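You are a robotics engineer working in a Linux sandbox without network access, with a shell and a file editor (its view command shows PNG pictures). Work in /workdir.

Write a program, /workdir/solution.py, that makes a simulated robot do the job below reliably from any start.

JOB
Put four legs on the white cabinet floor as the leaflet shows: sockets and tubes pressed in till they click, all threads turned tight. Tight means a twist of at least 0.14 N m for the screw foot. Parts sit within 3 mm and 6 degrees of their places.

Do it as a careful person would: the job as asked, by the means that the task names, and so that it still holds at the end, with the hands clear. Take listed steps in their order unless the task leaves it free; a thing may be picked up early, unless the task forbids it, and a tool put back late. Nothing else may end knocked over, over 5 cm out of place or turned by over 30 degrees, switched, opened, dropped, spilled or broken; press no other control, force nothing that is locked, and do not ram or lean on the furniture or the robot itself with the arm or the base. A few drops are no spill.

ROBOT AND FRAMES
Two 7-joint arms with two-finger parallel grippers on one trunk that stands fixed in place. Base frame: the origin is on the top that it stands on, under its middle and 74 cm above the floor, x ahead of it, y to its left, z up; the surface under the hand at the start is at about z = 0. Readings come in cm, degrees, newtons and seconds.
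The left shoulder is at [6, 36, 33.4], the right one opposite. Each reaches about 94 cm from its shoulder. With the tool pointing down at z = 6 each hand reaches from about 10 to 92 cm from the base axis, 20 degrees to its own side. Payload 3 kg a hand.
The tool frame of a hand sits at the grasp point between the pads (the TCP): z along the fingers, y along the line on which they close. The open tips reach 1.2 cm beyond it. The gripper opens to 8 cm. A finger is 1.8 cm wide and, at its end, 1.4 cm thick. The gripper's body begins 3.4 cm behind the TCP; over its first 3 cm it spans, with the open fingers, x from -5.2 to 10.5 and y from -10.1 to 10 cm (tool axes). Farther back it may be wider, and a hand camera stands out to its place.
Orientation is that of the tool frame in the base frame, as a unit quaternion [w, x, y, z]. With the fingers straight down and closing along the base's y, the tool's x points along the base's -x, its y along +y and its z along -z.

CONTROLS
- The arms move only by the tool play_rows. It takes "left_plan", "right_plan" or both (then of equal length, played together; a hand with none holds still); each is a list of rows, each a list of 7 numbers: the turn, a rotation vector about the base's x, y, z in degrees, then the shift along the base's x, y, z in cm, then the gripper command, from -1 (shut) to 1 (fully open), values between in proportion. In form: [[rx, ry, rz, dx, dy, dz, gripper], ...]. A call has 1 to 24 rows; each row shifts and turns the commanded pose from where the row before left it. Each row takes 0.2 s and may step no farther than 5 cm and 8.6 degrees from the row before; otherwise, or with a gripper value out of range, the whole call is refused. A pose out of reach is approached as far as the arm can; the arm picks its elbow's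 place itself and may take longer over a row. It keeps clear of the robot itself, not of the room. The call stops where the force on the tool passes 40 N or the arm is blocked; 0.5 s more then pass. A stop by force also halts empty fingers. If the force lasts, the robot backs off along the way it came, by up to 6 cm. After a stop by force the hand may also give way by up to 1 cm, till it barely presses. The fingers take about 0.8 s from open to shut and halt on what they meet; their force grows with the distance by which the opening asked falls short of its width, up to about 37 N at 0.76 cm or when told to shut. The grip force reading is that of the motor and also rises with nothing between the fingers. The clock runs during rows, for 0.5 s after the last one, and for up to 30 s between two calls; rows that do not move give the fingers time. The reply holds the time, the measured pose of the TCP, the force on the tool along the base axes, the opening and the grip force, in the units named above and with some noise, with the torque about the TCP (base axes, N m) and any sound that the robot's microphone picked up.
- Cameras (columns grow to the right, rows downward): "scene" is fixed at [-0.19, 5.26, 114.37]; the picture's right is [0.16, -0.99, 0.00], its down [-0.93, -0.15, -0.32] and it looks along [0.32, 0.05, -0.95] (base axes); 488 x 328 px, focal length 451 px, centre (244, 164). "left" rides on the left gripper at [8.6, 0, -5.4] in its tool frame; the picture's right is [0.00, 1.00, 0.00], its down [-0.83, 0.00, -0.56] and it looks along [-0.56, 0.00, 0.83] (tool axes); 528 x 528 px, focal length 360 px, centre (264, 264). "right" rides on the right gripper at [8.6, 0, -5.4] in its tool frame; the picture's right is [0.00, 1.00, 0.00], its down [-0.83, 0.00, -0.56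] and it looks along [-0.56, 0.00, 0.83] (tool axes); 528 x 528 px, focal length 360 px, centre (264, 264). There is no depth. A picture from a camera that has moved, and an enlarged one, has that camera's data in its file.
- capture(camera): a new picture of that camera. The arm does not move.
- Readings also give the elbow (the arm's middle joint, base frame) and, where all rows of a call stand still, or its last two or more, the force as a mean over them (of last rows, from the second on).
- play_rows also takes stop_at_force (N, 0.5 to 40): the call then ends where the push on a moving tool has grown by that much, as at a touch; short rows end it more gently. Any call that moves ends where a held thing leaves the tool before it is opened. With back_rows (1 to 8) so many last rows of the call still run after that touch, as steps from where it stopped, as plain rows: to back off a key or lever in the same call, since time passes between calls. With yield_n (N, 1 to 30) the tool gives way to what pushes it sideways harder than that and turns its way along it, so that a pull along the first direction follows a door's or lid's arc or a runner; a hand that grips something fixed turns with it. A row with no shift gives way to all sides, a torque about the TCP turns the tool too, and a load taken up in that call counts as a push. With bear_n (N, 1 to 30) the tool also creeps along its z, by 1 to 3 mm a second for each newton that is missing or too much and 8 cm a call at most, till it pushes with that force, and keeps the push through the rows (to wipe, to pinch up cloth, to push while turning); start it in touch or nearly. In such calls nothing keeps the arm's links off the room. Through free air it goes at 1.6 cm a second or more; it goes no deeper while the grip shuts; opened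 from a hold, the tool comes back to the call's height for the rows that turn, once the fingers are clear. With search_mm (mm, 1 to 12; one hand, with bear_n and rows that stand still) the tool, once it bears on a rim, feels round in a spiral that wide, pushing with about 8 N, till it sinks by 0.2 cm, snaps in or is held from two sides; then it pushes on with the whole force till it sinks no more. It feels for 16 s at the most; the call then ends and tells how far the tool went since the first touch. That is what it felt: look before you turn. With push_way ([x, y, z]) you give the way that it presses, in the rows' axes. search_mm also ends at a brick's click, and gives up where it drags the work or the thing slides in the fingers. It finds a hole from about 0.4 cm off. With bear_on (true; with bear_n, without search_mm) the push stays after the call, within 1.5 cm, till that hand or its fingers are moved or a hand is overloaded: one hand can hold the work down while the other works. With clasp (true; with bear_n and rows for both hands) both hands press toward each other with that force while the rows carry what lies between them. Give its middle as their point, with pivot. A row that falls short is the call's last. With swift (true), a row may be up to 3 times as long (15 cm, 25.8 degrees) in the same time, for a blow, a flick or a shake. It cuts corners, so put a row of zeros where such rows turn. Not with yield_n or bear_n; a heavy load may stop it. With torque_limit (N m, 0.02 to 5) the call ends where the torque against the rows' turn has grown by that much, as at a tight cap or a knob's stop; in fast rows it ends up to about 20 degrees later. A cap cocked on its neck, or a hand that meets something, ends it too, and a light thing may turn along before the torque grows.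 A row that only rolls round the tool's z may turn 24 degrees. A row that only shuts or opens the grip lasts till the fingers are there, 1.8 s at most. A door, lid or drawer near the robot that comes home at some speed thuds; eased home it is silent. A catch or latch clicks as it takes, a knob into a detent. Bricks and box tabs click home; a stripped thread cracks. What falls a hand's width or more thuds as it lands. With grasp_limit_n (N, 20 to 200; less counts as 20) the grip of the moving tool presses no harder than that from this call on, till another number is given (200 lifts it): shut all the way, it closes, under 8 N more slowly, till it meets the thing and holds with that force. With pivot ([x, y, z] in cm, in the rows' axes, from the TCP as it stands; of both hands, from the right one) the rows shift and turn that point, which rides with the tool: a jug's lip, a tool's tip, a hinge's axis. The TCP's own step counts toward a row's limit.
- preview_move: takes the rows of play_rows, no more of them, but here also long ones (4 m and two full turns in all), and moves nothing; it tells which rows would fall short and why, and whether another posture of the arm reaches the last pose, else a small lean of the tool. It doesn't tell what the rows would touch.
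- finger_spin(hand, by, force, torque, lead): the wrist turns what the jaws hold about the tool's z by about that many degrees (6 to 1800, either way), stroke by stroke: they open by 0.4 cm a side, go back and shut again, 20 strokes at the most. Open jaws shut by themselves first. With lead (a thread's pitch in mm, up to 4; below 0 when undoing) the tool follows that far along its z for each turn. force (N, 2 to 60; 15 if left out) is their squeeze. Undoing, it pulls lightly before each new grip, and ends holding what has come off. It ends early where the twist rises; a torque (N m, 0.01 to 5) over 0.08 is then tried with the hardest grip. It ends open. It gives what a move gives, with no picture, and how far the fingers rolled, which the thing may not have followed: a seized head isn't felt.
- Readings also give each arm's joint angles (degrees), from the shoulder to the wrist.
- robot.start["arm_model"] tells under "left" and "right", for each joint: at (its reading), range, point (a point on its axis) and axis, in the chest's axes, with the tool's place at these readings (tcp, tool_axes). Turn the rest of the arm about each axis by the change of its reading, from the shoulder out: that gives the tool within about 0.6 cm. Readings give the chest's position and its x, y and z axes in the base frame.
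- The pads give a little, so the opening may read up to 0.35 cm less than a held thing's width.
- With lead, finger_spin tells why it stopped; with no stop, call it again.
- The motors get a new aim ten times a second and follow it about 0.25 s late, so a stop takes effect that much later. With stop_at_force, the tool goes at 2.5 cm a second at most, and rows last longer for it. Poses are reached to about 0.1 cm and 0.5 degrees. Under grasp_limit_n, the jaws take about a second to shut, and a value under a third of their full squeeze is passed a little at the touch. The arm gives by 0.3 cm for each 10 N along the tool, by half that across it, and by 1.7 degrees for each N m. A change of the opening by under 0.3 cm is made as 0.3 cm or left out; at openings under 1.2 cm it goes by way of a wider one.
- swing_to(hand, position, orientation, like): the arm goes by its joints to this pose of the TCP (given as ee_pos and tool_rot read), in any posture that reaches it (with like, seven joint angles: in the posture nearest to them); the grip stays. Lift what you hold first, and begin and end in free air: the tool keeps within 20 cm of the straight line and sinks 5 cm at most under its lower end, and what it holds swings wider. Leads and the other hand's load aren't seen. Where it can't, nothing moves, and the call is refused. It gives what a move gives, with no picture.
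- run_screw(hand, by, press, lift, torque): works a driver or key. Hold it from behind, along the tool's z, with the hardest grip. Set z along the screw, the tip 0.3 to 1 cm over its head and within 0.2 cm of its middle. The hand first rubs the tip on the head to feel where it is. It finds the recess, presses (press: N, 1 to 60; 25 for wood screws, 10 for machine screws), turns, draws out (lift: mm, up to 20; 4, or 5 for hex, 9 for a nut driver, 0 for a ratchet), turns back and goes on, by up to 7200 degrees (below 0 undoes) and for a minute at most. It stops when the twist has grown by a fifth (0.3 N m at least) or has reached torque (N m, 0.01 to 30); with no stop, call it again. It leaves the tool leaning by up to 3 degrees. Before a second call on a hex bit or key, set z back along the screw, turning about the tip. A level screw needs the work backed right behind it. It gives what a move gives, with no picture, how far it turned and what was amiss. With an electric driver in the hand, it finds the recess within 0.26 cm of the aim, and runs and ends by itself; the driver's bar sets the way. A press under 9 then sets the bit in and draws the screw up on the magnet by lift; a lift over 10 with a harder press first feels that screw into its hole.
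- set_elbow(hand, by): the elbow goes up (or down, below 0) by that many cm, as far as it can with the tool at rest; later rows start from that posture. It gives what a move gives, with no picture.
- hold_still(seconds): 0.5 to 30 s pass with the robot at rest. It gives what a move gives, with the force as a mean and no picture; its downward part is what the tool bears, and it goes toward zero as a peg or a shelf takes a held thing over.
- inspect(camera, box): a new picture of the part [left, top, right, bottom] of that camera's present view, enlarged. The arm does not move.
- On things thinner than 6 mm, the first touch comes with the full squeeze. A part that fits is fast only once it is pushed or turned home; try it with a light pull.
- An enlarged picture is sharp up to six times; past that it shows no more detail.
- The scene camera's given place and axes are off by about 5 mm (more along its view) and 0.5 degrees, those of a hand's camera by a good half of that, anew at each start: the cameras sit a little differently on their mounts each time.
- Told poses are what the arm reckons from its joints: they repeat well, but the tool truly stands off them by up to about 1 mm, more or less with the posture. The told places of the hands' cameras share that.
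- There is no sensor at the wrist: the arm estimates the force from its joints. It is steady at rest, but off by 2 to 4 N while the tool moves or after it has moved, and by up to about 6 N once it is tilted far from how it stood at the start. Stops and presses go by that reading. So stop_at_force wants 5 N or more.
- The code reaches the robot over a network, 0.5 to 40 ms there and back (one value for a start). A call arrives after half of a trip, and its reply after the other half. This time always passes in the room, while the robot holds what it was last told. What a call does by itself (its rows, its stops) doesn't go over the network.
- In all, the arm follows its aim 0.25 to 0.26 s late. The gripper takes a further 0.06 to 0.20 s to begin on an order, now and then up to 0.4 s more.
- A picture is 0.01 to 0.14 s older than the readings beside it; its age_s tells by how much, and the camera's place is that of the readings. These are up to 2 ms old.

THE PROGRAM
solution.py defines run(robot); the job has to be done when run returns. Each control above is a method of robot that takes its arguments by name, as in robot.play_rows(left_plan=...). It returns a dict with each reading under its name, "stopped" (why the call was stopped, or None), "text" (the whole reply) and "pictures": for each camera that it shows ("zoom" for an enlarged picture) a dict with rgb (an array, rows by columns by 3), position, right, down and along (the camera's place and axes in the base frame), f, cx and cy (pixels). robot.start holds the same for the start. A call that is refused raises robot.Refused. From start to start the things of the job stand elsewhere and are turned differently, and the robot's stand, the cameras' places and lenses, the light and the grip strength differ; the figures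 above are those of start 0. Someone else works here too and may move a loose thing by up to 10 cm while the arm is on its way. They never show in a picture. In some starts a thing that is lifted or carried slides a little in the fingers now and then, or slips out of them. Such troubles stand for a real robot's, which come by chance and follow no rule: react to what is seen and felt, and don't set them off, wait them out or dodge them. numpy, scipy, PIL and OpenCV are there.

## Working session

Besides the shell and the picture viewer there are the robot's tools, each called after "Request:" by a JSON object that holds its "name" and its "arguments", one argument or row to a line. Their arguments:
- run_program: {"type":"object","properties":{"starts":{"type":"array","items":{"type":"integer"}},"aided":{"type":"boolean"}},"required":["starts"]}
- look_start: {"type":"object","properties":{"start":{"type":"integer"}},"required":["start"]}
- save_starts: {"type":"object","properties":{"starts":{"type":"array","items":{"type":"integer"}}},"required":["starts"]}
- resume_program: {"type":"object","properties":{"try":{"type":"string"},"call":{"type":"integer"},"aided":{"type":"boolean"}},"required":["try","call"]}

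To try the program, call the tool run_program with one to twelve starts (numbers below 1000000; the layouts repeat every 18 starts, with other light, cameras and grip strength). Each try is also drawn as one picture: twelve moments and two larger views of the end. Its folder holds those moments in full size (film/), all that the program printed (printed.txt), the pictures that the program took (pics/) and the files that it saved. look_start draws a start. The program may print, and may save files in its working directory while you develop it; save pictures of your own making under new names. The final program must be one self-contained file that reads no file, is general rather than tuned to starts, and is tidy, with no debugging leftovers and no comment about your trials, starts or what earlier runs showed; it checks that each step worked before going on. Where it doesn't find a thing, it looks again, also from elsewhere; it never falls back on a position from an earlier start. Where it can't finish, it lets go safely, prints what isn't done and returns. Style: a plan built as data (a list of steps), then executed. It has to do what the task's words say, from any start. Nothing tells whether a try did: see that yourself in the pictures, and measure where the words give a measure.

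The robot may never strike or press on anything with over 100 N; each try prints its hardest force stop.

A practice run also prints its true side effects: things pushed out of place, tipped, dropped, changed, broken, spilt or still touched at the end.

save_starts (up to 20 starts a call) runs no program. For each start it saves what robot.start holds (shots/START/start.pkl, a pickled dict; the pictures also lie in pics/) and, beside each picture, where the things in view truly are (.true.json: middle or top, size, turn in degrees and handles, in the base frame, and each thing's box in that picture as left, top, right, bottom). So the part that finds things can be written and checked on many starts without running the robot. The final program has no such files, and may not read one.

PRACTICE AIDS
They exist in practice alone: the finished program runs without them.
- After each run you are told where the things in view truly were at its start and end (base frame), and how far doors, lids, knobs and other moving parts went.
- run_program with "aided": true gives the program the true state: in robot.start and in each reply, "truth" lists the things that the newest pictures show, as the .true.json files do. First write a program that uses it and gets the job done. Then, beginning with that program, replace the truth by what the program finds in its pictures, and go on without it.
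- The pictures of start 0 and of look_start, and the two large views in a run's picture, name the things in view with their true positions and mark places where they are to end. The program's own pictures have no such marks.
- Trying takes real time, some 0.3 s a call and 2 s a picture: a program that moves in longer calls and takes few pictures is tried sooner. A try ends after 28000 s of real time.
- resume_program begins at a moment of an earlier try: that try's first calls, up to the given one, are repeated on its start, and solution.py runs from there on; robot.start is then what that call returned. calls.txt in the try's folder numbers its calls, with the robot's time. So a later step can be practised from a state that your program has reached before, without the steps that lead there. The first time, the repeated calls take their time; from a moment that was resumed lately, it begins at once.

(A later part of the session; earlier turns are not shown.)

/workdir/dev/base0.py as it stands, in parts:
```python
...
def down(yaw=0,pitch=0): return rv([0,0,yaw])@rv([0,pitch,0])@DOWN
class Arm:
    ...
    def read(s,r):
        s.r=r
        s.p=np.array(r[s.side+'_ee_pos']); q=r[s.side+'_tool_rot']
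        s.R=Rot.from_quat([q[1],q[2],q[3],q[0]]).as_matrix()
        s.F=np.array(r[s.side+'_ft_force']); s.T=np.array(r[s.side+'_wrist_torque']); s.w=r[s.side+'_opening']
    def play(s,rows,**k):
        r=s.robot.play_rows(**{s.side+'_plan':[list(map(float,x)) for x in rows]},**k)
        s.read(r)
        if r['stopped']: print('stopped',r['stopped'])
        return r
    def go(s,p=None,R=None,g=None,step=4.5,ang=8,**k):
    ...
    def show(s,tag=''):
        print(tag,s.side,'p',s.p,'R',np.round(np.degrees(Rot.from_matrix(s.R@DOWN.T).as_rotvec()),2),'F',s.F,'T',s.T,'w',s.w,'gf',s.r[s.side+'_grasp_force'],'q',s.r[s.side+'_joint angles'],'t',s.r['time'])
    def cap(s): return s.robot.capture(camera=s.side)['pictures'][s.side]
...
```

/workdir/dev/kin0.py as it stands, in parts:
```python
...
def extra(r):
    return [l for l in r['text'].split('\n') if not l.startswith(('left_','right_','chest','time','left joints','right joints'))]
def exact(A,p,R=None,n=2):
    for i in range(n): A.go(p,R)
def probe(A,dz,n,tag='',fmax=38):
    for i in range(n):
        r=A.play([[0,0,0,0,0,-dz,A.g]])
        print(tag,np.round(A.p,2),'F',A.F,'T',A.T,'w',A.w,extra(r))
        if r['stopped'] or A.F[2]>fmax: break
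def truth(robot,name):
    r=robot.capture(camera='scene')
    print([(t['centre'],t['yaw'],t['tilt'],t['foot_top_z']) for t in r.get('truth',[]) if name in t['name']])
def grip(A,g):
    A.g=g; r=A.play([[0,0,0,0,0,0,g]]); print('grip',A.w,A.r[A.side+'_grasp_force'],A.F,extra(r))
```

View /workdir/pics/m1.png

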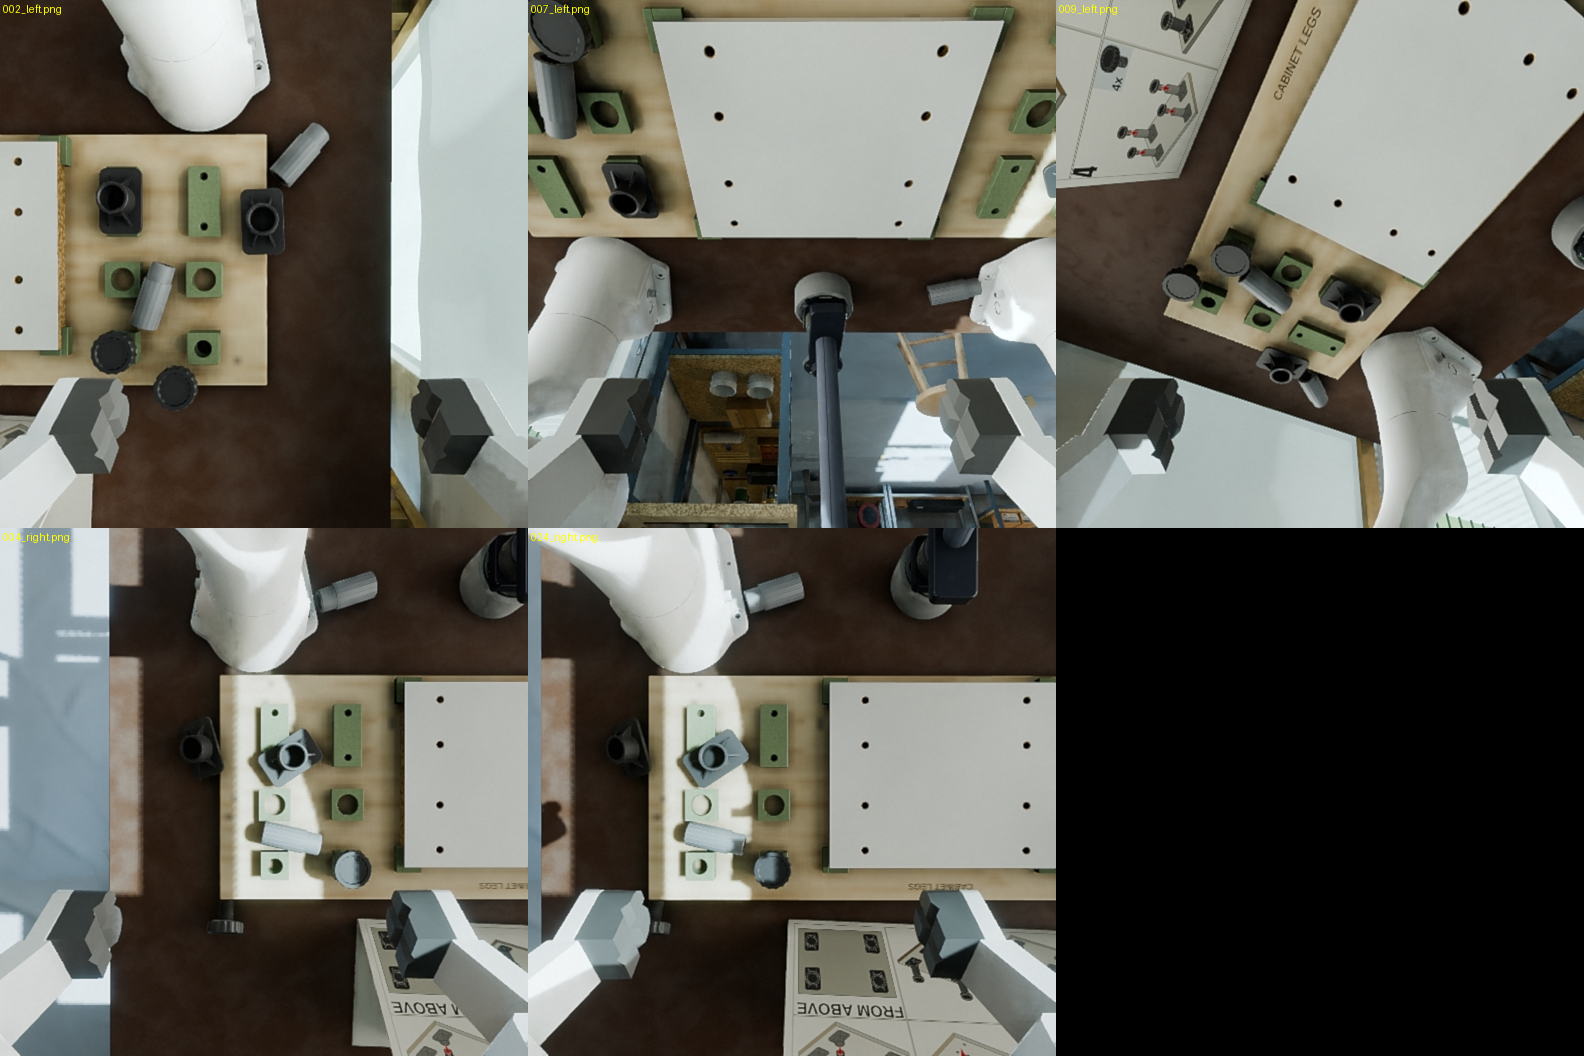

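```bash
cd /workdir && cat dev/base0.py dev/kin0.py > solution.py && cat >> solution.py <<'E'
def rep(A,r,tag):
    print(tag,np.round(A.p,2),'F',A.F,'T',A.T,'w',A.w,extra(r))
def run(robot):
    L=Arm(robot,'left')
    still=lambda n:[[0,0,0,0,0,0,L.g]]*n
    L.go([28,31.5,16],down(0),g=0.6); exact(L,[28,31.5,4.9],down(0)); grip(L,-1)
    L.go([28,31.5,14]); exact(L,[41.2,18.5,8],down(0))
    r=L.go([41.2,18.5,5.2],stop_at_force=6); rep(L,r,'down')
    r=L.play(still(3),bear_n=30,search_mm=4); rep(L,r,'search')
    P=L.p.copy()
    grip(L,0.6); L.go(L.p+[0,0,14]); L.go([38,31.5,18]); exact(L,[38,31.5,8.4],down(0)); grip(L,-1)
    L.go([38,31.5,18]); exact(L,[P[0],P[1],14.2],down(0)); L.cap()
    probe(L,0.2,25,'tube',fmax=30)
    L.cap(); truth(robot,'tube')
E
```

```text
(no output)
```

Request:
{"name": "run_program", "arguments": {
  "starts": [6],
  "aided": true
}}

```text
start 6: the program ran to its end; ended at 49 s after 46 calls; force stops 0; side effects: none; picture: runs/011_start6/film.png
truly, at the start (base frame, cm): leg socket middle [28.0, 31.5, 3.8], turned -90.0 degrees; leg socket middle [28.0, 42.0, 3.8], turned -90.0 degrees; leg socket middle [27.5, -37.1, 2.8], turned 36.0 degrees; leg socket middle [27.6, -23.3, 3.5], turned 115.0 degrees; leg tube middle [38.0, 31.5, 5.6], turned -90.0 degrees; leg tube middle [25.2, 48.8, 3.2], turned 95.0 degrees; leg tube middle [38.0, -17.5, 5.6], turned -90.0 degrees; leg tube middle [43.8, -34.0, 3.2], turned -116.0 degrees; screw foot middle [46.7, 31.5, 3.8], turned -90.0 degrees; screw foot middle [40.0, 58.4, 2.3], turned -56.0 degrees; screw foot middle [43.7, -20.1, 3.8], turned 0.0 degrees; screw foot middle [50.8, -28.7, 3.8], turned 113.0 degrees; leg leaflet middle [65.5, 2.2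, 13.3], turned -89.0 degrees; cabinet floor middle [33.7, 7.0, 2.4], turned -90.0 degrees; leg kit board middle [35.5, 7.0, 1.8], turned -90.0 degrees
truly, at the end (base frame, cm): leg socket middle [28.0, 31.5, 3.8], turned -90.0 degrees; leg socket middle [28.0, 42.0, 3.8], turned -90.0 degrees; leg socket middle [27.5, -37.1, 2.8], turned 36.0 degrees; leg socket middle [27.6, -23.3, 3.5], turned 115.0 degrees; leg tube middle [38.0, 31.5, 5.6], turned -79.0 degrees; leg tube middle [25.2, 48.7, 3.2], turned -60.0 degrees; leg tube middle [38.0, -17.5, 5.6], turned -90.0 degrees; leg tube middle [43.7, -34.2, 3.2], turned -97.0 degrees; screw foot middle [46.7, 31.5, 3.8], turned -90.0 degrees; screw foot middle [40.0, 58.4, 2.3], turned -56.0 degrees; screw foot middle [43.7, -20.1, 3.8], turned 0.0 degrees; screw foot middle [50.8, -28.7, 3.8], turned 113.0 degrees; cabinet floor middle [33.7, 7.0, 2.4], turned -90.0 degrees; leg kit board middle [35.5, 7.0, 1.8], turned -90.0 degrees; leg leaflet middle [65.5, 2.2, 13.3], turned -89.0 degrees
grip 0.0 28.1 [ 1.8  1.5 -1.4] []
down [41.21 18.48  5.25] F [0.4 2.6 0.4] T [-0.17  0.27  0.13] w 0.0 []
search [41.28 19.29  4.59] F [-6.5  0.7  8.6] T [-0.05  0.03  0.06] w 0.0 ['the left tool went since the first touch: [0.09, 0.82, 0.0]']
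grip 6.4 0.1 [-1.   0.  -0.1] []
grip 3.44 40.8 [ 0.5  0.6 -0.5] []
stopped stopped in row 3 (left hand): the held thing left the tool; the commanded pose is now the measured one
tube [41.27 19.29 14.03] F [ 2.   0.4 -0.3] T [-0.11  0.31  0.06] w 0.0 []
tube [41.3  19.3  13.83] F [ 1.9  0.3 -0.3] T [-0.08  0.25  0.07] w 0.0 []
tube [41.3  19.3  13.62] F [1.3 1.3 0.4] T [-0.21  0.23  0.1 ] w 0.0 []
tube [41.3  19.31 13.42] F [0.9 1.7 0.9] T [-0.22  0.29  0.1 ] w 0.0 []
tube [41.33 19.27 13.22] F [0.4 1.3 1.7] T [-0.2   0.21  0.09] w 0.0 []
tube [41.26 19.36 13.01] F [0.7 0.9 1.6] T [-0.17  0.28  0.11] w 0.0 []
tube [41.24 19.39 12.83] F [0.5 1.3 2. ] T [-0.26  0.27  0.07] w 0.0 []
tube [41.27 19.38 12.62] F [1.1 1.5 2. ] T [-0.26  0.3   0.09] w 0.0 []
tube [41.27 19.36 12.38] F [1.1 0.9 1. ] T [-0.19  0.25  0.15] w 0.0 []
tube [41.25 19.36 12.14] F [0.9 1.5 1.2] T [-0.23  0.22  0.14] w 0.0 []
tube [41.26 19.35 11.95] F [0.6 1.1 0.6] T [-0.18  0.17  0.08] w 0.0 []
tube [41.25 19.33 11.75] F [0.1 2.  0.6] T [-0.34  0.13  0.07] w 0.0 []
tube [41.25 19.33 11.55] F [-0.5  2.   1. ] T [-0.38  0.09  0.08] w 0.0 []
tube [41.26 19.35 11.38] F [0.2 2.3 1.1] T [-0.41  0.11  0.06] w 0.0 []
tube [41.27 19.35 11.19] F [0.2 1.5 0.7] T [-0.3   0.11  0.05] w 0.0 []
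tube [41.26 19.33 10.99] F [-0.6  1.7  0.5] T [-0.21  0.02  0.15] w 0.0 []
tube [41.27 19.33 10.79] F [-1.1  1.6  0.5] T [-0.13  0.01  0.13] w 0.0 []
tube [41.26 19.31 10.56] F [-0.5  0.9 -0.8] T [-0.01  0.19  0.11] w 0.0 []
tube [41.28 19.31 10.39] F [-1.3  0.9 -1.4] T [-0.06  0.    0.13] w 0.0 []
tube [41.27 19.32 10.18] F [ 0.   0.5 -0.9] T [-0.05  0.08  0.18] w 0.0 []
tube [41.27 19.33  9.99] F [-0.1  0.7 -0.3] T [-0.1   0.03  0.26] w 0.0 []
tube [41.28 19.32  9.76] F [ 0.3  2.3 -0.5] T [-0.28  0.11  0.32] w 0.0 []
tube [41.27 19.31  9.57] F [ 0.   1.3 -0.4] T [-0.16  0.04  0.27] w 0.0 []
tube [41.25 19.32  9.34] F [ 1.   1.3 -0.5] T [-0.21  0.12  0.21] w 0.0 []
tube [41.28 19.33  9.18] F [ 1.5  1.  -0.3] T [-0.16  0.19  0.18] w 0.0 []
[([38.0, 31.5, 5.6], -79.0, 0, [1.5, 9.7]), ([25.2, 48.7, 3.2], -60.0, 90, [1.4, 5.1]), ([38.0, -17.5, 5.6], -90.0, 0, [1.5, 9.7]), ([43.7, -34.2, 3.2], -97.0, 90, [1.3, 5.2])]
```

View /workdir/runs/011_start6/film.png

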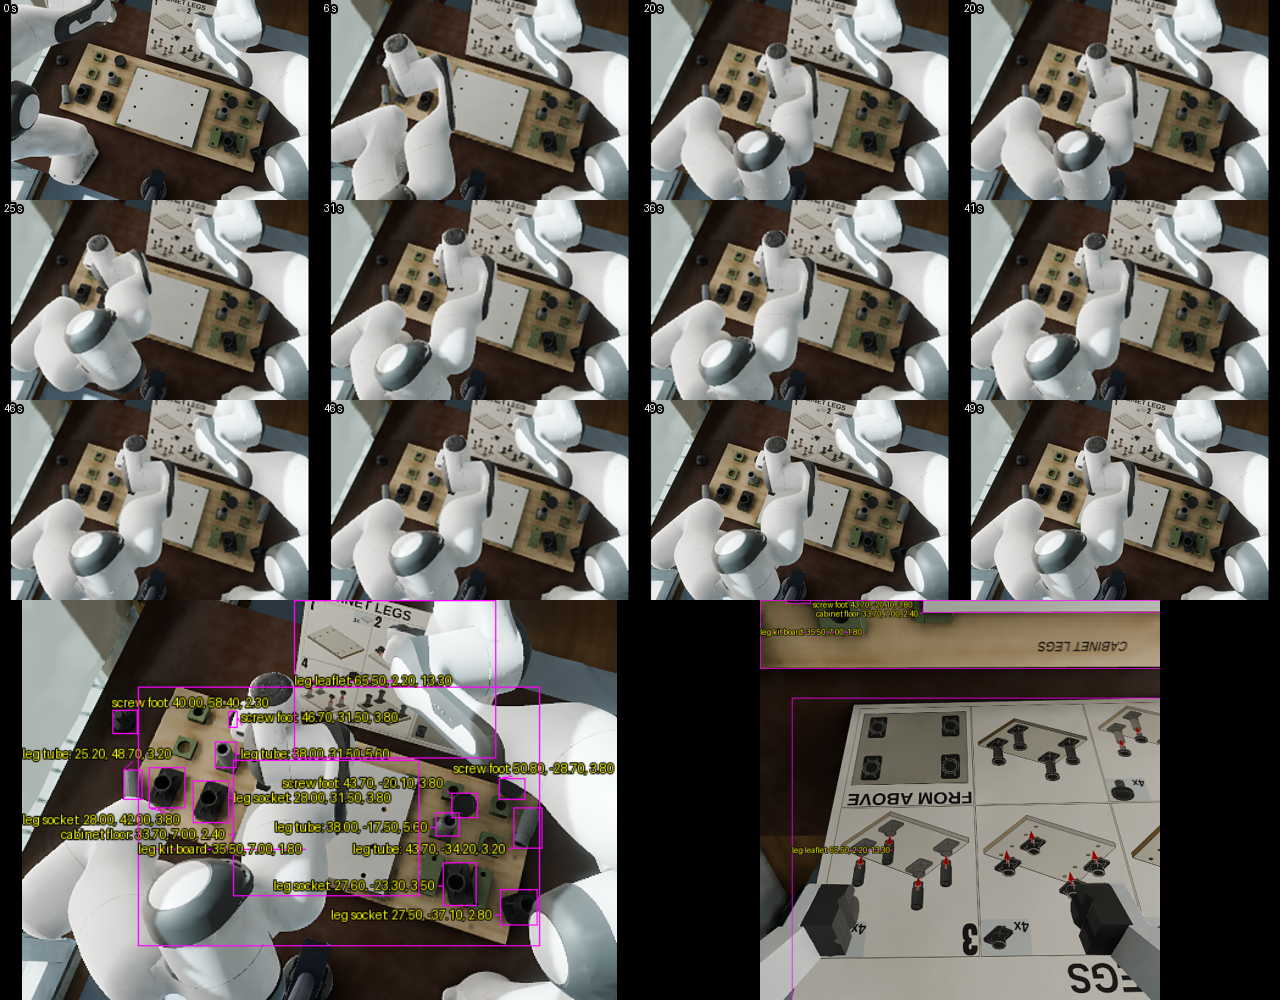

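```bash
cd /workdir && head -24 runs/011_start6/calls.txt | cut -c1-260
```

```text
1 3.0 s play_rows
2 3.7 s play_rows
3 4.5 s play_rows
4 5.8 s play_rows
5 6.5 s play_rows
6 8.0 s play_rows
7 8.7 s play_rows
8 10.4 s play_rows
9 19.9 s play_rows
10 21.6 s play_rows
11 22.9 s play_rows
12 24.1 s play_rows
13 25.2 s play_rows
14 25.9 s play_rows
15 27.5 s play_rows
16 28.7 s play_rows
17 29.8 s play_rows
18 30.6 s play_rows
19 30.6 s capture
20 31.3 s play_rows
21 32.0 s play_rows
22 32.7 s play_rows
23 33.5 s play_rows
24 34.2 s play_rows
```

```bash
cd /workdir && cat dev/base0.py dev/kin0.py > solution.py && cat >> solution.py <<'E'
def rep(A,r,tag):
    print(tag,np.round(A.p,2),'F',A.F,'T',A.T,'w',A.w,extra(r))
def run(robot):
    P=Arm(robot,'left'); P.go([45,60,35])
    L=Arm(robot,'right')
    still=lambda n:[[0,0,0,0,0,0,L.g]]*n
    L.go([28,31.5,25],down(40),g=0.6); L.go([28,31.5,14],down(0)); exact(L,[28,31.5,4.9],down(0)); L.show(); grip(L,-1)
    L.go([28,31.5,16]); L.go([41.2,-4.5,16]); exact(L,[41.2,-4.5,8],down(0))
    r=L.go([41.2,-4.5,5.2],stop_at_force=6); rep(L,r,'down')
    r=L.play(still(3),bear_n=30,search_mm=4); rep(L,r,'search')
    P=L.p.copy()
    grip(L,0.6); L.go(L.p+[0,0,14]); L.go([38,-17.5,18]); exact(L,[38,-17.5,8.4],down(0)); L.show(); grip(L,-1)
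    L.go([38,-17.5,18],step=2); exact(L,[P[0],P[1],14.2],down(0)); L.cap()
    probe(L,0.2,25,'tube',fmax=30)
    L.cap(); truth(robot,'tube')
E
```

```text
(no output)
```

Request:
{"name": "run_program", "arguments": {
  "starts": [6],
  "aided": true
}}

```text
start 6: the program ran to its end; ended at 53 s after 46 calls; force stops 0; side effects: plinth tube3 is still touched; picture: runs/012_start6/film.png
truly, at the start (base frame, cm): leg socket middle [28.0, 31.5, 3.8], turned -90.0 degrees; leg socket middle [28.0, 42.0, 3.8], turned -90.0 degrees; leg socket middle [27.5, -37.1, 2.8], turned 36.0 degrees; leg socket middle [27.6, -23.3, 3.5], turned 115.0 degrees; leg tube middle [38.0, 31.5, 5.6], turned -90.0 degrees; leg tube middle [25.2, 48.8, 3.2], turned 95.0 degrees; leg tube middle [38.0, -17.5, 5.6], turned -90.0 degrees; leg tube middle [43.8, -34.0, 3.2], turned -116.0 degrees; screw foot middle [46.7, 31.5, 3.8], turned -90.0 degrees; screw foot middle [40.0, 58.4, 2.3], turned -56.0 degrees; screw foot middle [43.7, -20.1, 3.8], turned 0.0 degrees; screw foot middle [50.8, -28.7, 3.8], turned 113.0 degrees; leg leaflet middle [65.5, 2.2, 13.3], turned -89.0 degrees; cabinet floor middle [33.7, 7.0, 2.4], turned -90.0 degrees; leg kit board middle [35.5, 7.0, 1.8], turned -90.0 degrees
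truly, at the end (base frame, cm): leg socket middle [41.2, -4.5, 4.3], turned -90.0 degrees; leg socket middle [28.0, 42.0, 3.8], turned -90.0 degrees; leg socket middle [27.5, -37.1, 2.8], turned 36.0 degrees; leg socket middle [27.6, -23.3, 3.5], turned 115.0 degrees; leg tube middle [38.0, 31.5, 5.6], turned -90.0 degrees; leg tube middle [25.2, 48.7, 3.2], turned -60.0 degrees; leg tube middle [41.2, -4.5, 8.3], turned -90.0 degrees; screw foot middle [46.7, 31.5, 3.8], turned -90.0 degrees; screw foot middle [40.0, 58.4, 2.3], turned -56.0 degrees; cabinet floor middle [33.7, 7.0, 2.4], turned -90.0 degrees; leg kit board middle [35.5, 7.0, 1.8], turned -90.0 degrees; leg leaflet middle [65.5, 2.2, 13.3], turned -89.0 degrees
w's line, as far along as the tool got"]
stopped stopped in row 3 (right hand): it sank and bears again, or is held from two sides; the commanded pose is now the measured one
search [41.2  -4.55  5.43] F [ 1.   1.  -0.2] T [-0.26  0.4   0.09] w 3.9 ['the right tool went since the first touch: [-0.06, -0.07, -0.11]', 'heard: snap', 'stopped in row 3 (right hand): it sank and bears again, or is held from two sides; the commanded pose is now the measured one']
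grip 6.4 0.0 [ 1.9  1.1 -0.7] []
 right p [ 37.98 -17.46   8.36] R [-0.23  0.    0.23] F [ 1.7  1.4 -1. ] T [-0.2   0.27  0.05] w 6.4 gf 0.2 q [6.8, 4.9, 21.5, 161.0, -8.2, 14.6, 35.9] t 31.5
grip 3.44 40.7 [ 1.7  1.4 -0.9] []
tube [41.2  -4.57 13.99] F [ 1.6  2.1 -1.4] T [-0.24  0.32 -0.2 ] w 3.44 []
tube [41.21 -4.55 13.78] F [ 0.8  2.1 -0.9] T [-0.27  0.22 -0.13] w 3.44 []
tube [41.21 -4.56 13.59] F [ 1.8  1.1 -1.8] T [-0.16  0.28 -0.05] w 3.44 []
tube [41.19 -4.58 13.36] F [ 2.   1.3 -1.6] T [-0.19  0.29 -0.06] w 3.44 []
tube [41.2  -4.55 13.25] F [ 2.8  1.  -1.2] T [-0.12  0.41 -0.16] w 3.44 []
tube [41.19 -4.54 13.05] F [ 2.9  1.8 -0.8] T [-0.21  0.41 -0.04] w 3.44 []
tube [41.21 -4.54 12.83] F [1.  1.7 0.4] T [-0.18  0.26  0.  ] w 3.44 []
tube [41.2  -4.55 12.57] F [ 2.   2.  -0.2] T [-0.25  0.37  0.1 ] w 3.44 []
tube [41.18 -4.55 12.42] F [ 1.2  1.5 -1.4] T [-0.19  0.29  0.07] w 3.44 []
tube [41.18 -4.57 12.17] F [ 0.3  2.4 -2.4] T [-0.27  0.24  0.09] w 3.44 []
tube [41.19 -4.57 11.99] F [ 0.9  2.3 -1.4] T [-0.31  0.29 -0.01] w 3.44 []
tube [41.19 -4.57 11.78] F [ 1.8  2.  -1.5] T [-0.28  0.39  0.06] w 3.44 []
tube [41.18 -4.56 11.57] F [ 1.3  1.3 -1. ] T [-0.21  0.35  0.04] w 3.44 []
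tube [41.21 -4.55 11.39] F [ 1.5  0.4 -0.8] T [-0.1   0.39 -0.01] w 3.44 []
tube [41.2  -4.54 11.2 ] F [ 1.2 -0.4 -1.9] T [0.02 0.36 0.01] w 3.44 []
tube [41.21 -4.53 11.18] F [ 0.8 -1.1  3. ] T [-0.01  0.39  0.01] w 3.44 []
tube [41.22 -4.5  11.18] F [ 0.  -1.5  7.1] T [-0.06  0.47 -0.02] w 3.44 []
tube [41.21 -4.5  11.17] F [ 0.4 -2.1 11.6] T [-0.09  0.47 -0.03] w 3.44 []
tube [41.23 -4.51 11.17] F [-0.9 -1.2 16.6] T [-0.1   0.58 -0.05] w 3.44 []
tube [41.24 -4.49 11.16] F [-2.2 -4.5 22.2] T [-0.21  0.6  -0.05] w 3.44 []
tube [41.2  -4.5  11.05] F [-5.6 -7.3 28.8] T [-0.2   0.54 -0.05] w 3.44 ['heard: snap']
tube [41.21 -4.5  11.05] F [-4.1 -5.6 31. ] T [-0.25  0.64 -0.04] w 3.44 []
[([38.0, 31.5, 5.6], -90.0, 0, [1.5, 9.7]), ([25.2, 48.7, 3.2], -60.0, 90, [1.4, 5.1]), ([41.2, -4.5, 8.3], -90.0, 0, [4.2, 12.4])]
```

```bash
cd /workdir && cat dev/base0.py dev/kin0.py > solution.py && cat >> solution.py <<'E'
def rep(A,r,tag):
    print(tag,np.round(A.p,2),'F',A.F,'T',A.T,'w',A.w,extra(r))
def run(robot):
    L=Arm(robot,'right'); L.g=-1
    still=lambda n:[[0,0,0,0,0,0,L.g]]*n
    P=L.p.copy()
    L.go(L.p+[0,0,0.03])
    grip(L,1); L.go(L.p+[0,0,10]); L.go([43.7,-20.1,18]); exact(L,[43.7,-20.1,5.6],down(0)); L.show(); grip(L,-1)
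    L.go([43.7,-20.1,19],step=2); exact(L,[P[0],P[1],16.8],down(0)); L.cap()
    probe(L,0.2,15,'foot',fmax=6)
    L.cap(); truth(robot,'foot')
    for i in range(3):
        r=robot.finger_spin(hand='right',by=360,lead=2,force=15); L.read(r); rep(L,r,'spin'); L.show(); truth(robot,'foot')
E
```

```text
(no output)
```

Request:
{"name": "resume_program", "arguments": {
  "try": "012_start6",
  "call": 44,
  "aided": true
}}

```text
start 6: the program ran to its end; ended at 83 s after 34 calls; force stops 0; side effects: none; picture: runs/013_start6/film.png
truly, at the start (base frame, cm): leg socket middle [28.0, 31.5, 3.8], turned -90.0 degrees; leg socket middle [28.0, 42.0, 3.8], turned -90.0 degrees; leg socket middle [27.5, -37.1, 2.8], turned 36.0 degrees; leg socket middle [27.6, -23.3, 3.5], turned 115.0 degrees; leg tube middle [38.0, 31.5, 5.6], turned -90.0 degrees; leg tube middle [25.2, 48.8, 3.2], turned 95.0 degrees; leg tube middle [38.0, -17.5, 5.6], turned -90.0 degrees; leg tube middle [43.8, -34.0, 3.2], turned -116.0 degrees; screw foot middle [46.7, 31.5, 3.8], turned -90.0 degrees; screw foot middle [40.0, 58.4, 2.3], turned -56.0 degrees; screw foot middle [43.7, -20.1, 3.8], turned 0.0 degrees; screw foot middle [50.8, -28.7, 3.8], turned 113.0 degrees; leg leaflet middle [65.5, 2.2, 13.3], turned -89.0 degrees; cabinet floor middle [33.7, 7.0, 2.4], turned -90.0 degrees; leg kit board middle [35.5, 7.0, 1.8], turned -90.0 degrees
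truly, at the end (base frame, cm): leg socket middle [41.2, -4.5, 4.3], turned -90.0 degrees; leg socket middle [28.0, 42.0, 3.8], turned -90.0 degrees; leg socket middle [27.5, -37.1, 2.8], turned 36.0 degrees; leg socket middle [27.6, -23.3, 3.5], turned 115.0 degrees; leg tube middle [38.0, 31.5, 5.6], turned -90.0 degrees; leg tube middle [25.3, 48.7, 3.2], turned -60.0 degrees; leg tube middle [41.2, -4.5, 8.3], turned -90.0 degrees; screw foot middle [46.7, 31.5, 3.8], turned -90.0 degrees; screw foot middle [40.0, 58.4, 2.3], turned -56.0 degrees; screw foot middle [43.8, -20.1, 3.8], turned -31.0 degrees; cabinet floor middle [33.7, 7.0, 2.4], turned -90.0 degrees; leg kit board middle [35.5, 7.0, 1.8], turned -90.0 degrees; leg leaflet middle [65.5, 2.2, 13.3], turned -89.0 degrees
[]
foot [41.28 -4.52 16.4 ] F [ 1.4  1.  -0.6] T [-0.23  0.24 -0.14] w 0.0 []
foot [41.28 -4.5  16.18] F [ 2.6  0.1 -0.8] T [-0.04  0.41 -0.09] w 0.0 []
foot [41.24 -4.52 15.93] F [ 2.4  2.3 -1.1] T [-0.28  0.44  0.  ] w 0.0 []
foot [41.26 -4.51 15.77] F [ 3.2  2.6 -1.3] T [-0.32  0.54 -0.05] w 0.0 []
foot [41.27 -4.49 15.6 ] F [ 2.2  2.9 -0.1] T [-0.27  0.45  0.05] w 0.0 []
foot [41.28 -4.48 15.4 ] F [ 2.5  1.2 -0.5] T [-0.13  0.45  0.06] w 0.0 []
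foot [41.28 -4.49 15.16] F [ 1.5  0.7 -1.1] T [-0.14  0.35  0.1 ] w 0.0 []
foot [41.26 -4.5  14.96] F [ 2.4  2.  -0.8] T [-0.27  0.41  0.12] w 0.0 []
foot [41.27 -4.51 14.75] F [1.7 2.2 0.2] T [-0.27  0.3   0.07] w 0.0 []
foot [41.25 -4.51 14.57] F [2.4 1.6 0.3] T [-0.2   0.34  0.01] w 0.0 []
foot [41.27 -4.5  14.39] F [ 0.9  1.2 -0.3] T [-0.14  0.17  0.04] w 0.0 []
foot [41.26 -4.51 14.2 ] F [ 0.6  1.8 -1.2] T [-0.17  0.08  0.04] w 0.0 []
foot [41.28 -4.48 14.  ] F [ 1.1  1.  -0.4] T [-0.13  0.14  0.03] w 0.0 []
foot [41.26 -4.5  13.75] F [ 1.8  1.6 -1. ] T [-0.15  0.19 -0.02] w 0.0 []
[([46.7, 31.5, 3.8], -90.0, 0, [1.5, 6.1]), ([40.0, 58.4, 2.3], -56.0, 180, [0.0, 4.6]), ([43.8, -20.1, 3.8], -31.0, 0, [1.5, 6.1])]
spin [41.27 -4.5  13.76] F [ 1.8  1.6 -0.9] T [-0.15  0.18 -0.01] w 0.0 ['fingers rolled: 0.0', 'strokes: 0', 'stopped: the jaws are shut, and hold nothing']
 right p [41.27 -4.5  13.76] R [0. 0. 0.] F [ 1.8  1.6 -0.9] T [-0.15  0.18 -0.01] w 0.0 gf 23.8 q [11.9, 8.5, 28.9, 142.7, -8.1, 30.1, 47.6] t 78.6
[([46.7, 31.5, 3.8], -90.0, 0, [1.5, 6.1]), ([40.0, 58.4, 2.3], -56.0, 180, [0.0, 4.6]), ([43.8, -20.1, 3.8], -31.0, 0, [1.5, 6.1])]
spin [41.27 -4.5  13.76] F [ 1.8  1.7 -0.9] T [-0.15  0.18 -0.01] w 0.0 ['fingers rolled: 0.0', 'strokes: 0', 'stopped: the jaws are shut, and hold nothing']
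 right p [41.27 -4.5  13.76] R [0. 0. 0.] F [ 1.8  1.7 -0.9] T [-0.15  0.18 -0.01] w 0.0 gf 24.9 q [11.9, 8.5, 28.9, 142.7, -8.1, 30.1, 47.6] t 80.6
[([46.7, 31.5, 3.8], -90.0, 0, [1.5, 6.1]), ([40.0, 58.4, 2.3], -56.0, 180, [0.0, 4.6]), ([43.8, -20.1, 3.8], -31.0, 0, [1.5, 6.1])]
spin [41.27 -4.5  13.76] F [ 1.8  1.6 -0.9] T [-0.14  0.18 -0.01] w 0.0 ['fingers rolled: 0.0', 'strokes: 0', 'stopped: the jaws are shut, and hold nothing']
 right p [41.27 -4.5  13.76] R [0. 0. 0.] F [ 1.8  1.6 -0.9] T [-0.14  0.18 -0.01] w 0.0 gf 24.7 q [11.9, 8.5, 28.9, 142.7, -8.1, 30.1, 47.6] t 82.7
[([46.7, 31.5, 3.8], -90.0, 0, [1.5, 6.1]), ([40.0, 58.4, 2.3], -56.0, 180, [0.0, 4.6]), ([43.8, -20.1, 3.8], -31.0, 0, [1.5, 6.1])]
```

```bash
cd /workdir && head -8 runs/013_start6/printed.txt | cut -c1-250; head -12 runs/012_start6/printed.txt | cut -c1-250; head -8 runs/011_start6/printed.txt | cut -c1-250
```

```text
grip 7.96 0.2 [ 1.6  2.4 -0.7] []
 right p [ 43.68 -20.13   5.6 ] R [ 0.    0.11 -0.23] F [ 1.3  0.3 -2.4] T [-0.12  0.31 -0.22] w 7.96 gf 0.0 q [5.7, 14.9, 13.8, 152.9, -15.2, 13.2, 34.0] t 59.6
grip 5.09 41.1 [-0.1  2.4  3. ] []
stopped stopped in row 7 (right hand): the held thing left the tool; the commanded pose is now the measured one
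foot [41.28 -4.51 16.59] F [ 1.7  0.8 -1.7] T [-0.2   0.21 -0.18] w 0.0 []
foot [41.28 -4.52 16.4 ] F [ 1.4  1.  -0.6] T [-0.23  0.24 -0.14] w 0.0 []
foot [41.28 -4.5  16.18] F [ 2.6  0.1 -0.8] T [-0.04  0.41 -0.09] w 0.0 []
foot [41.24 -4.52 15.93] F [ 2.4  2.3 -1.1] T [-0.28  0.44  0.  ] w 0.0 []
 right p [28.   31.47  4.93] R [ 0.11 -0.11 -0.34] F [ 2.6  0.9 -1.5] T [-0.26  0.44 -0.14] w 6.4 gf 0.0 q [52.2, 53.5, 24.6, 84.9, -27.2, 47.4, 86.8] t 9.2
grip 3.9 41.0 [ 2.7  1.  -1.5] []
stopped stopped in row 1 (right hand): the force on the tool changed by as much as was asked; the commanded pose now lies on the row's line, as far along as the tool got
down [41.2  -4.5   6.32] F [ 1.7  2.2 -1.6] T [-0.37  0.23 -0.1 ] w 3.9 ["stopped in row 1 (right hand): the force on the tool changed by as much as was asked; the commanded pose now lies on the row's line, as far along as the tool got"]
stopped stopped in row 3 (right hand): it sank and bears again, or is held from two sides; the commanded pose is now the measured one
search [41.2  -4.55  5.43] F [ 1.   1.  -0.2] T [-0.26  0.4   0.09] w 3.9 ['the right tool went since the first touch: [-0.06, -0.07, -0.11]', 'heard: snap', 'stopped in row 3 (right hand): it sank and bears again, or is held from two sides; the comm
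grip 6.4 0.0 [ 1.9  1.1 -0.7] []
 right p [ 37.98 -17.46   8.36] R [-0.23  0.    0.23] F [ 1.7  1.4 -1. ] T [-0.2   0.27  0.05] w 6.4 gf 0.2 q [6.8, 4.9, 21.5, 161.0, -8.2, 14.6, 35.9] t 31.5
grip 3.44 40.7 [ 1.7  1.4 -0.9] []
tube [41.2  -4.57 13.99] F [ 1.6  2.1 -1.4] T [-0.24  0.32 -0.2 ] w 3.44 []
tube [41.21 -4.55 13.78] F [ 0.8  2.1 -0.9] T [-0.27  0.22 -0.13] w 3.44 []
tube [41.21 -4.56 13.59] F [ 1.8  1.1 -1.8] T [-0.16  0.28 -0.05] w 3.44 []
grip 0.0 28.1 [ 1.8  1.5 -1.4] []
down [41.21 18.48  5.25] F [0.4 2.6 0.4] T [-0.17  0.27  0.13] w 0.0 []
search [41.28 19.29  4.59] F [-6.5  0.7  8.6] T [-0.05  0.03  0.06] w 0.0 ['the left tool went since the first touch: [0.09, 0.82, 0.0]']
grip 6.4 0.1 [-1.   0.  -0.1] []
grip 3.44 40.8 [ 0.5  0.6 -0.5] []
stopped stopped in row 3 (left hand): the held thing left the tool; the commanded pose is now the measured one
tube [41.27 19.29 14.03] F [ 2.   0.4 -0.3] T [-0.11  0.31  0.06] w 0.0 []
tube [41.3  19.3  13.83] F [ 1.9  0.3 -0.3] T [-0.08  0.25  0.07] w 0.0 []
```

```bash
cd /workdir && cat dev/base0.py dev/kin0.py > solution.py && cat >> solution.py <<'E'
def rep(A,r,tag):
    print(tag,np.round(A.p,2),'F',A.F,'T',A.T,'w',A.w,extra(r))
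def run(robot):
    L=Arm(robot,'right'); L.g=-1
    still=lambda n:[[0,0,0,0,0,0,L.g]]*n
    P=L.p.copy()
    L.go(L.p+[0,0,0.03])
    grip(L,1); L.go(L.p+[0,0,10]); L.go([43.7,-20.1,18]); exact(L,[43.7,-20.1,5.6],down(0)); L.show(); L.cap(); grip(L,-1); L.cap()
    for i in range(5):
        probe(L,-0.7,1,'lift'); L.cap()
    L.go([43.7,-20.1,19],step=2); L.show(); L.cap()
E
```

```text
(no output)
```

Request:
{"name": "resume_program", "arguments": {
  "try": "012_start6",
  "call": 44,
  "aided": true
}}

```text
start 6: the program ran to its end; ended at 67 s after 21 calls; force stops 0; side effects: plinth foot3 is still touched; picture: runs/014_start6/film.png
truly, at the start (base frame, cm): leg socket middle [28.0, 31.5, 3.8], turned -90.0 degrees; leg socket middle [28.0, 42.0, 3.8], turned -90.0 degrees; leg socket middle [27.5, -37.1, 2.8], turned 36.0 degrees; leg socket middle [27.6, -23.3, 3.5], turned 115.0 degrees; leg tube middle [38.0, 31.5, 5.6], turned -90.0 degrees; leg tube middle [25.2, 48.8, 3.2], turned 95.0 degrees; leg tube middle [38.0, -17.5, 5.6], turned -90.0 degrees; leg tube middle [43.8, -34.0, 3.2], turned -116.0 degrees; screw foot middle [46.7, 31.5, 3.8], turned -90.0 degrees; screw foot middle [40.0, 58.4, 2.3], turned -56.0 degrees; screw foot middle [43.7, -20.1, 3.8], turned 0.0 degrees; screw foot middle [50.8, -28.7, 3.8], turned 113.0 degrees; leg leaflet middle [65.5, 2.2, 13.3], turned -89.0 degrees; cabinet floor middle [33.7, 7.0, 2.4], turned -90.0 degrees; leg kit board middle [35.5, 7.0, 1.8], turned -90.0 degrees
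truly, at the end (base frame, cm): leg socket middle [41.2, -4.5, 4.3], turned -90.0 degrees; leg socket middle [28.0, 42.0, 3.8], turned -90.0 degrees; leg socket middle [27.5, -37.1, 2.8], turned 36.0 degrees; leg socket middle [27.6, -23.3, 3.5], turned 115.0 degrees; leg tube middle [38.0, 31.5, 5.6], turned -90.0 degrees; leg tube middle [25.3, 48.7, 3.2], turned -60.0 degrees; leg tube middle [41.2, -4.5, 8.3], turned -90.0 degrees; leg tube middle [43.7, -34.2, 3.2], turned -97.0 degrees; screw foot middle [46.7, 31.5, 3.8], turned -90.0 degrees; screw foot middle [40.0, 58.4, 2.3], turned -56.0 degrees; screw foot middle [43.7, -20.0, 17.2], turned 0.0 degrees; screw foot middle [50.8, -28.7, 3.8], turned 113.0 degrees; leg leaflet middle [65.5, 2.2, 13.3], turned -89.0 degrees; cabinet floor middle [33.7, 7.0, 2.4], turned -90.0 degrees; leg kit board middle [35.5, 7.0, 1.8], turned -90.0 degrees
grip 7.96 0.2 [ 2.3  1.6 -0.7] []
 right p [ 43.73 -20.1    5.48] R [-0.34  0.   -0.11] F [ 1.4  1.7 -2. ] T [-0.31  0.38 -0.19] w 7.96 gf 0.0 q [6.8, 15.1, 12.7, 152.7, -16.4, 13.2, 35.1] t 59.9
grip 5.09 41.3 [ 0.4  3.  -0.1] []
lift [ 43.74 -20.09   6.2 ] F [ 1.4  0.8 -1.4] T [-0.06  0.41 -0.32] w 5.09 []
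lift [ 43.74 -20.14   6.97] F [ 2.5  2.5 -1.6] T [-0.3   0.41 -0.43] w 5.09 []
lift [ 43.71 -20.12   7.6 ] F [ 2.3  2.1 -1.8] T [-0.17  0.34 -0.21] w 5.09 []
lift [ 43.67 -20.14   8.37] F [ 1.6  2.5 -1.2] T [-0.18  0.25 -0.38] w 5.09 []
lift [ 43.76 -20.08   9.02] F [ 0.3  2.  -1.7] T [-0.2   0.09 -0.41] w 5.09 []
 right p [ 43.69 -20.04  19.03] R [-0.34  0.    0.  ] F [ 0.1  1.8 -2. ] T [-0.14  0.23 -0.24] w 5.09 gf 40.8 q [4.1, -10.1, 19.7, 153.4, 5.0, 36.3, 19.5] t 66.9
```

```bash
cd /workdir && tail -3 runs/014_start6/calls.txt; cat dev/base0.py dev/kin0.py > solution.py && cat >> solution.py <<'E'
def rep(A,r,tag):
    print(tag,np.round(A.p,2),'F',A.F,'T',A.T,'w',A.w,extra(r))
def run(robot):
    L=Arm(robot,'right'); L.g=-1
    exact(L,[41.2,-4.53,16.8],down(0)); L.cap()
    probe(L,0.2,15,'foot',fmax=5)
    L.cap(); truth(robot,'foot')
    for i in range(4):
        r=robot.finger_spin(hand='right',by=360,lead=2,force=15); L.read(r); rep(L,r,'spin'); L.show(); truth(robot,'foot')
E
```

```text
63 65.3 s capture
64 66.9 s play_rows
65 66.9 s capture
```

Request:
{"name": "resume_program", "arguments": {
  "try": "014_start6",
  "call": 64,
  "aided": true
}}

```text
start 6: the program ran to its end; ended at 196 s after 25 calls; force stops 0; side effects: none; picture: runs/015_start6/film.png
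truly, at the start (base frame, cm): leg socket middle [28.0, 31.5, 3.8], turned -90.0 degrees; leg socket middle [28.0, 42.0, 3.8], turned -90.0 degrees; leg socket middle [27.5, -37.1, 2.8], turned 36.0 degrees; leg socket middle [27.6, -23.3, 3.5], turned 115.0 degrees; leg tube middle [38.0, 31.5, 5.6], turned -90.0 degrees; leg tube middle [25.2, 48.8, 3.2], turned 95.0 degrees; leg tube middle [38.0, -17.5, 5.6], turned -90.0 degrees; leg tube middle [43.8, -34.0, 3.2], turned -116.0 degrees; screw foot middle [46.7, 31.5, 3.8], turned -90.0 degrees; screw foot middle [40.0, 58.4, 2.3], turned -56.0 degrees; screw foot middle [43.7, -20.1, 3.8], turned 0.0 degrees; screw foot middle [50.8, -28.7, 3.8], turned 113.0 degrees; leg leaflet middle [65.5, 2.2, 13.3], turned -89.0 degrees; cabinet floor middle [33.7, 7.0, 2.4], turned -90.0 degrees; leg kit board middle [35.5, 7.0, 1.8], turned -90.0 degrees
truly, at the end (base frame, cm): leg socket middle [41.2, -4.5, 4.3], turned -90.0 degrees; leg socket middle [28.0, 42.0, 3.8], turned -90.0 degrees; leg socket middle [27.5, -37.1, 2.8], turned 36.0 degrees; leg socket middle [27.6, -23.3, 3.5], turned 115.0 degrees; leg tube middle [38.0, 31.5, 5.6], turned -90.0 degrees; leg tube middle [25.3, 48.7, 3.2], turned -60.0 degrees; leg tube middle [41.2, -4.5, 8.3], turned -90.0 degrees; screw foot middle [46.7, 31.5, 3.8], turned -90.0 degrees; screw foot middle [40.0, 58.4, 2.3], turned -56.0 degrees; screw foot middle [41.2, -4.5, 11.7], turned 0.0 degrees; cabinet floor middle [33.7, 7.0, 2.4], turned -90.0 degrees; leg kit board middle [35.5, 7.0, 1.8], turned -90.0 degrees; leg leaflet middle [65.5, 2.2, 13.3], turned -89.0 degrees
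[]
foot [41.25 -4.53 16.2 ] F [ 1.4  1.5 -1.9] T [-0.17  0.21 -0.21] w 5.09 []
foot [41.28 -4.54 15.94] F [ 1.8  1.9 -3.1] T [-0.32  0.32 -0.1 ] w 5.09 []
foot [41.24 -4.55 15.74] F [ 1.9  1.9 -1.1] T [-0.22  0.36 -0.16] w 5.09 []
foot [41.25 -4.55 15.55] F [ 3.1  2.1 -0.5] T [-0.29  0.52 -0.16] w 5.09 []
foot [41.27 -4.55 15.4 ] F [ 2.3  1.2 -1. ] T [-0.18  0.5  -0.11] w 5.09 []
foot [41.27 -4.53 15.18] F [ 2.2  1.1 -1.7] T [-0.21  0.52 -0.08] w 5.09 []
foot [41.29 -4.55 14.98] F [ 3.1  0.4 -1.9] T [-0.16  0.63 -0.06] w 5.09 []
foot [41.26 -4.54 14.71] F [ 2.9  0.7 -1.9] T [-0.2   0.65 -0.03] w 5.09 []
foot [41.26 -4.54 14.71] F [ 2.  -0.1  2.8] T [-0.21  0.68 -0.02] w 5.09 []
foot [41.26 -4.54 14.71] F [ 0.5 -1.3  8.1] T [-0.23  0.69 -0.03] w 5.09 []
[([46.7, 31.5, 3.8], -90.0, 0, [1.5, 6.1]), ([40.0, 58.4, 2.3], -56.0, 180, [0.0, 4.6]), ([41.2, -4.5, 12.9], 0.0, 0, [10.6, 15.2])]
spin [41.19 -4.54 14.48] F [ 1.2  1.  -2.1] T [-0.24  0.19 -0.15] w 6.52 ['fingers rolled: 360.0', 'strokes: 3']
 right p [41.19 -4.54 14.48] R [0.   0.11 0.34] F [ 1.2  1.  -2.1] T [-0.24  0.19 -0.15] w 6.52 gf 0.0 q [17.2, 6.9, 24.0, 142.8, -5.2, 31.1, 45.2] t 105.8
[([46.7, 31.5, 3.8], -90.0, 0, [1.5, 6.1]), ([40.0, 58.4, 2.3], -56.0, 180, [0.0, 4.6]), ([41.2, -4.5, 12.6], 0.0, 0, [10.4, 14.9])]
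spin [41.16 -4.52 14.21] F [ 0.2  1.8 -0.6] T [-0.21  0.13 -0.35] w 6.52 ['fingers rolled: 360.0', 'strokes: 3']
 right p [41.16 -4.52 14.21] R [0.23 0.34 0.34] F [ 0.2  1.8 -0.6] T [-0.21  0.13 -0.35] w 6.52 gf 0.1 q [20.3, 7.1, 20.9, 142.9, -4.1, 30.6, 44.3] t 133.5
[([46.7, 31.5, 3.8], -90.0, 0, [1.5, 6.1]), ([40.0, 58.4, 2.3], -56.0, 180, [0.0, 4.6]), ([41.2, -4.5, 12.3], 0.0, 0, [10.1, 14.6])]
spin [41.2  -4.55 13.91] F [ 3.1  0.9 -1.7] T [-0.32  0.23 -0.25] w 6.52 ['fingers rolled: 360.0', 'strokes: 3']
 right p [41.2  -4.55 13.91] R [0.69 0.34 0.46] F [ 3.1  0.9 -1.7] T [-0.32  0.23 -0.25] w 6.52 gf 0.0 q [22.2, 7.4, 19.0, 143.1, -3.5, 29.7, 43.6] t 161.3
[([46.7, 31.5, 3.8], -90.0, 0, [1.5, 6.1]), ([40.0, 58.4, 2.3], -56.0, 180, [0.0, 4.6]), ([41.2, -4.5, 12.0], 0.0, 0, [9.8, 14.3])]
spin [41.26 -4.51 13.5 ] F [2.2 1.5 0. ] T [-0.08  0.24 -0.07] w 6.59 ['fingers rolled: 360.0', 'strokes: 3']
 right p [41.26 -4.51 13.5 ] R [ 0.48  0.   60.77] F [2.2 1.5 0. ] T [-0.08  0.24 -0.07] w 6.59 gf 0.1 q [17.3, 8.5, 23.6, 142.9, -5.9, 29.4, -15.0] t 195.9
[([46.7, 31.5, 3.8], -90.0, 0, [1.5, 6.1]), ([40.0, 58.4, 2.3], -56.0, 180, [0.0, 4.6]), ([41.2, -4.5, 11.7], 0.0, 0, [9.5, 14.0])]
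```

```bash
cd /workdir && tail -3 runs/015_start6/calls.txt; cat dev/base0.py dev/kin0.py > solution.py && cat >> solution.py <<'E'
def rep(A,r,tag):
    print(tag,np.round(A.p,2),'F',A.F,'T',A.T,'w',A.w,extra(r))
def tr(robot):
    r=robot.capture(camera='scene')
    print([(t['name'][-4:],t['centre'],t['yaw'],t['foot_top_z']) for t in r.get('truth',[]) if abs(t['centre'][0]-41.2)+abs(t['centre'][1]+4.5)<1])
def run(robot):
    L=Arm(robot,'right'); L.g=-1
    for tq in (0.2,0.2,0.3,0.45,0.7,1.0):
        r=robot.finger_spin(hand='right',by=240,lead=3,force=15,torque=tq); L.read(r); rep(L,r,'spin %g'%tq); tr(robot)
E
```

```text
87 161.3 s capture
88 195.9 s finger_spin
89 195.9 s capture
```

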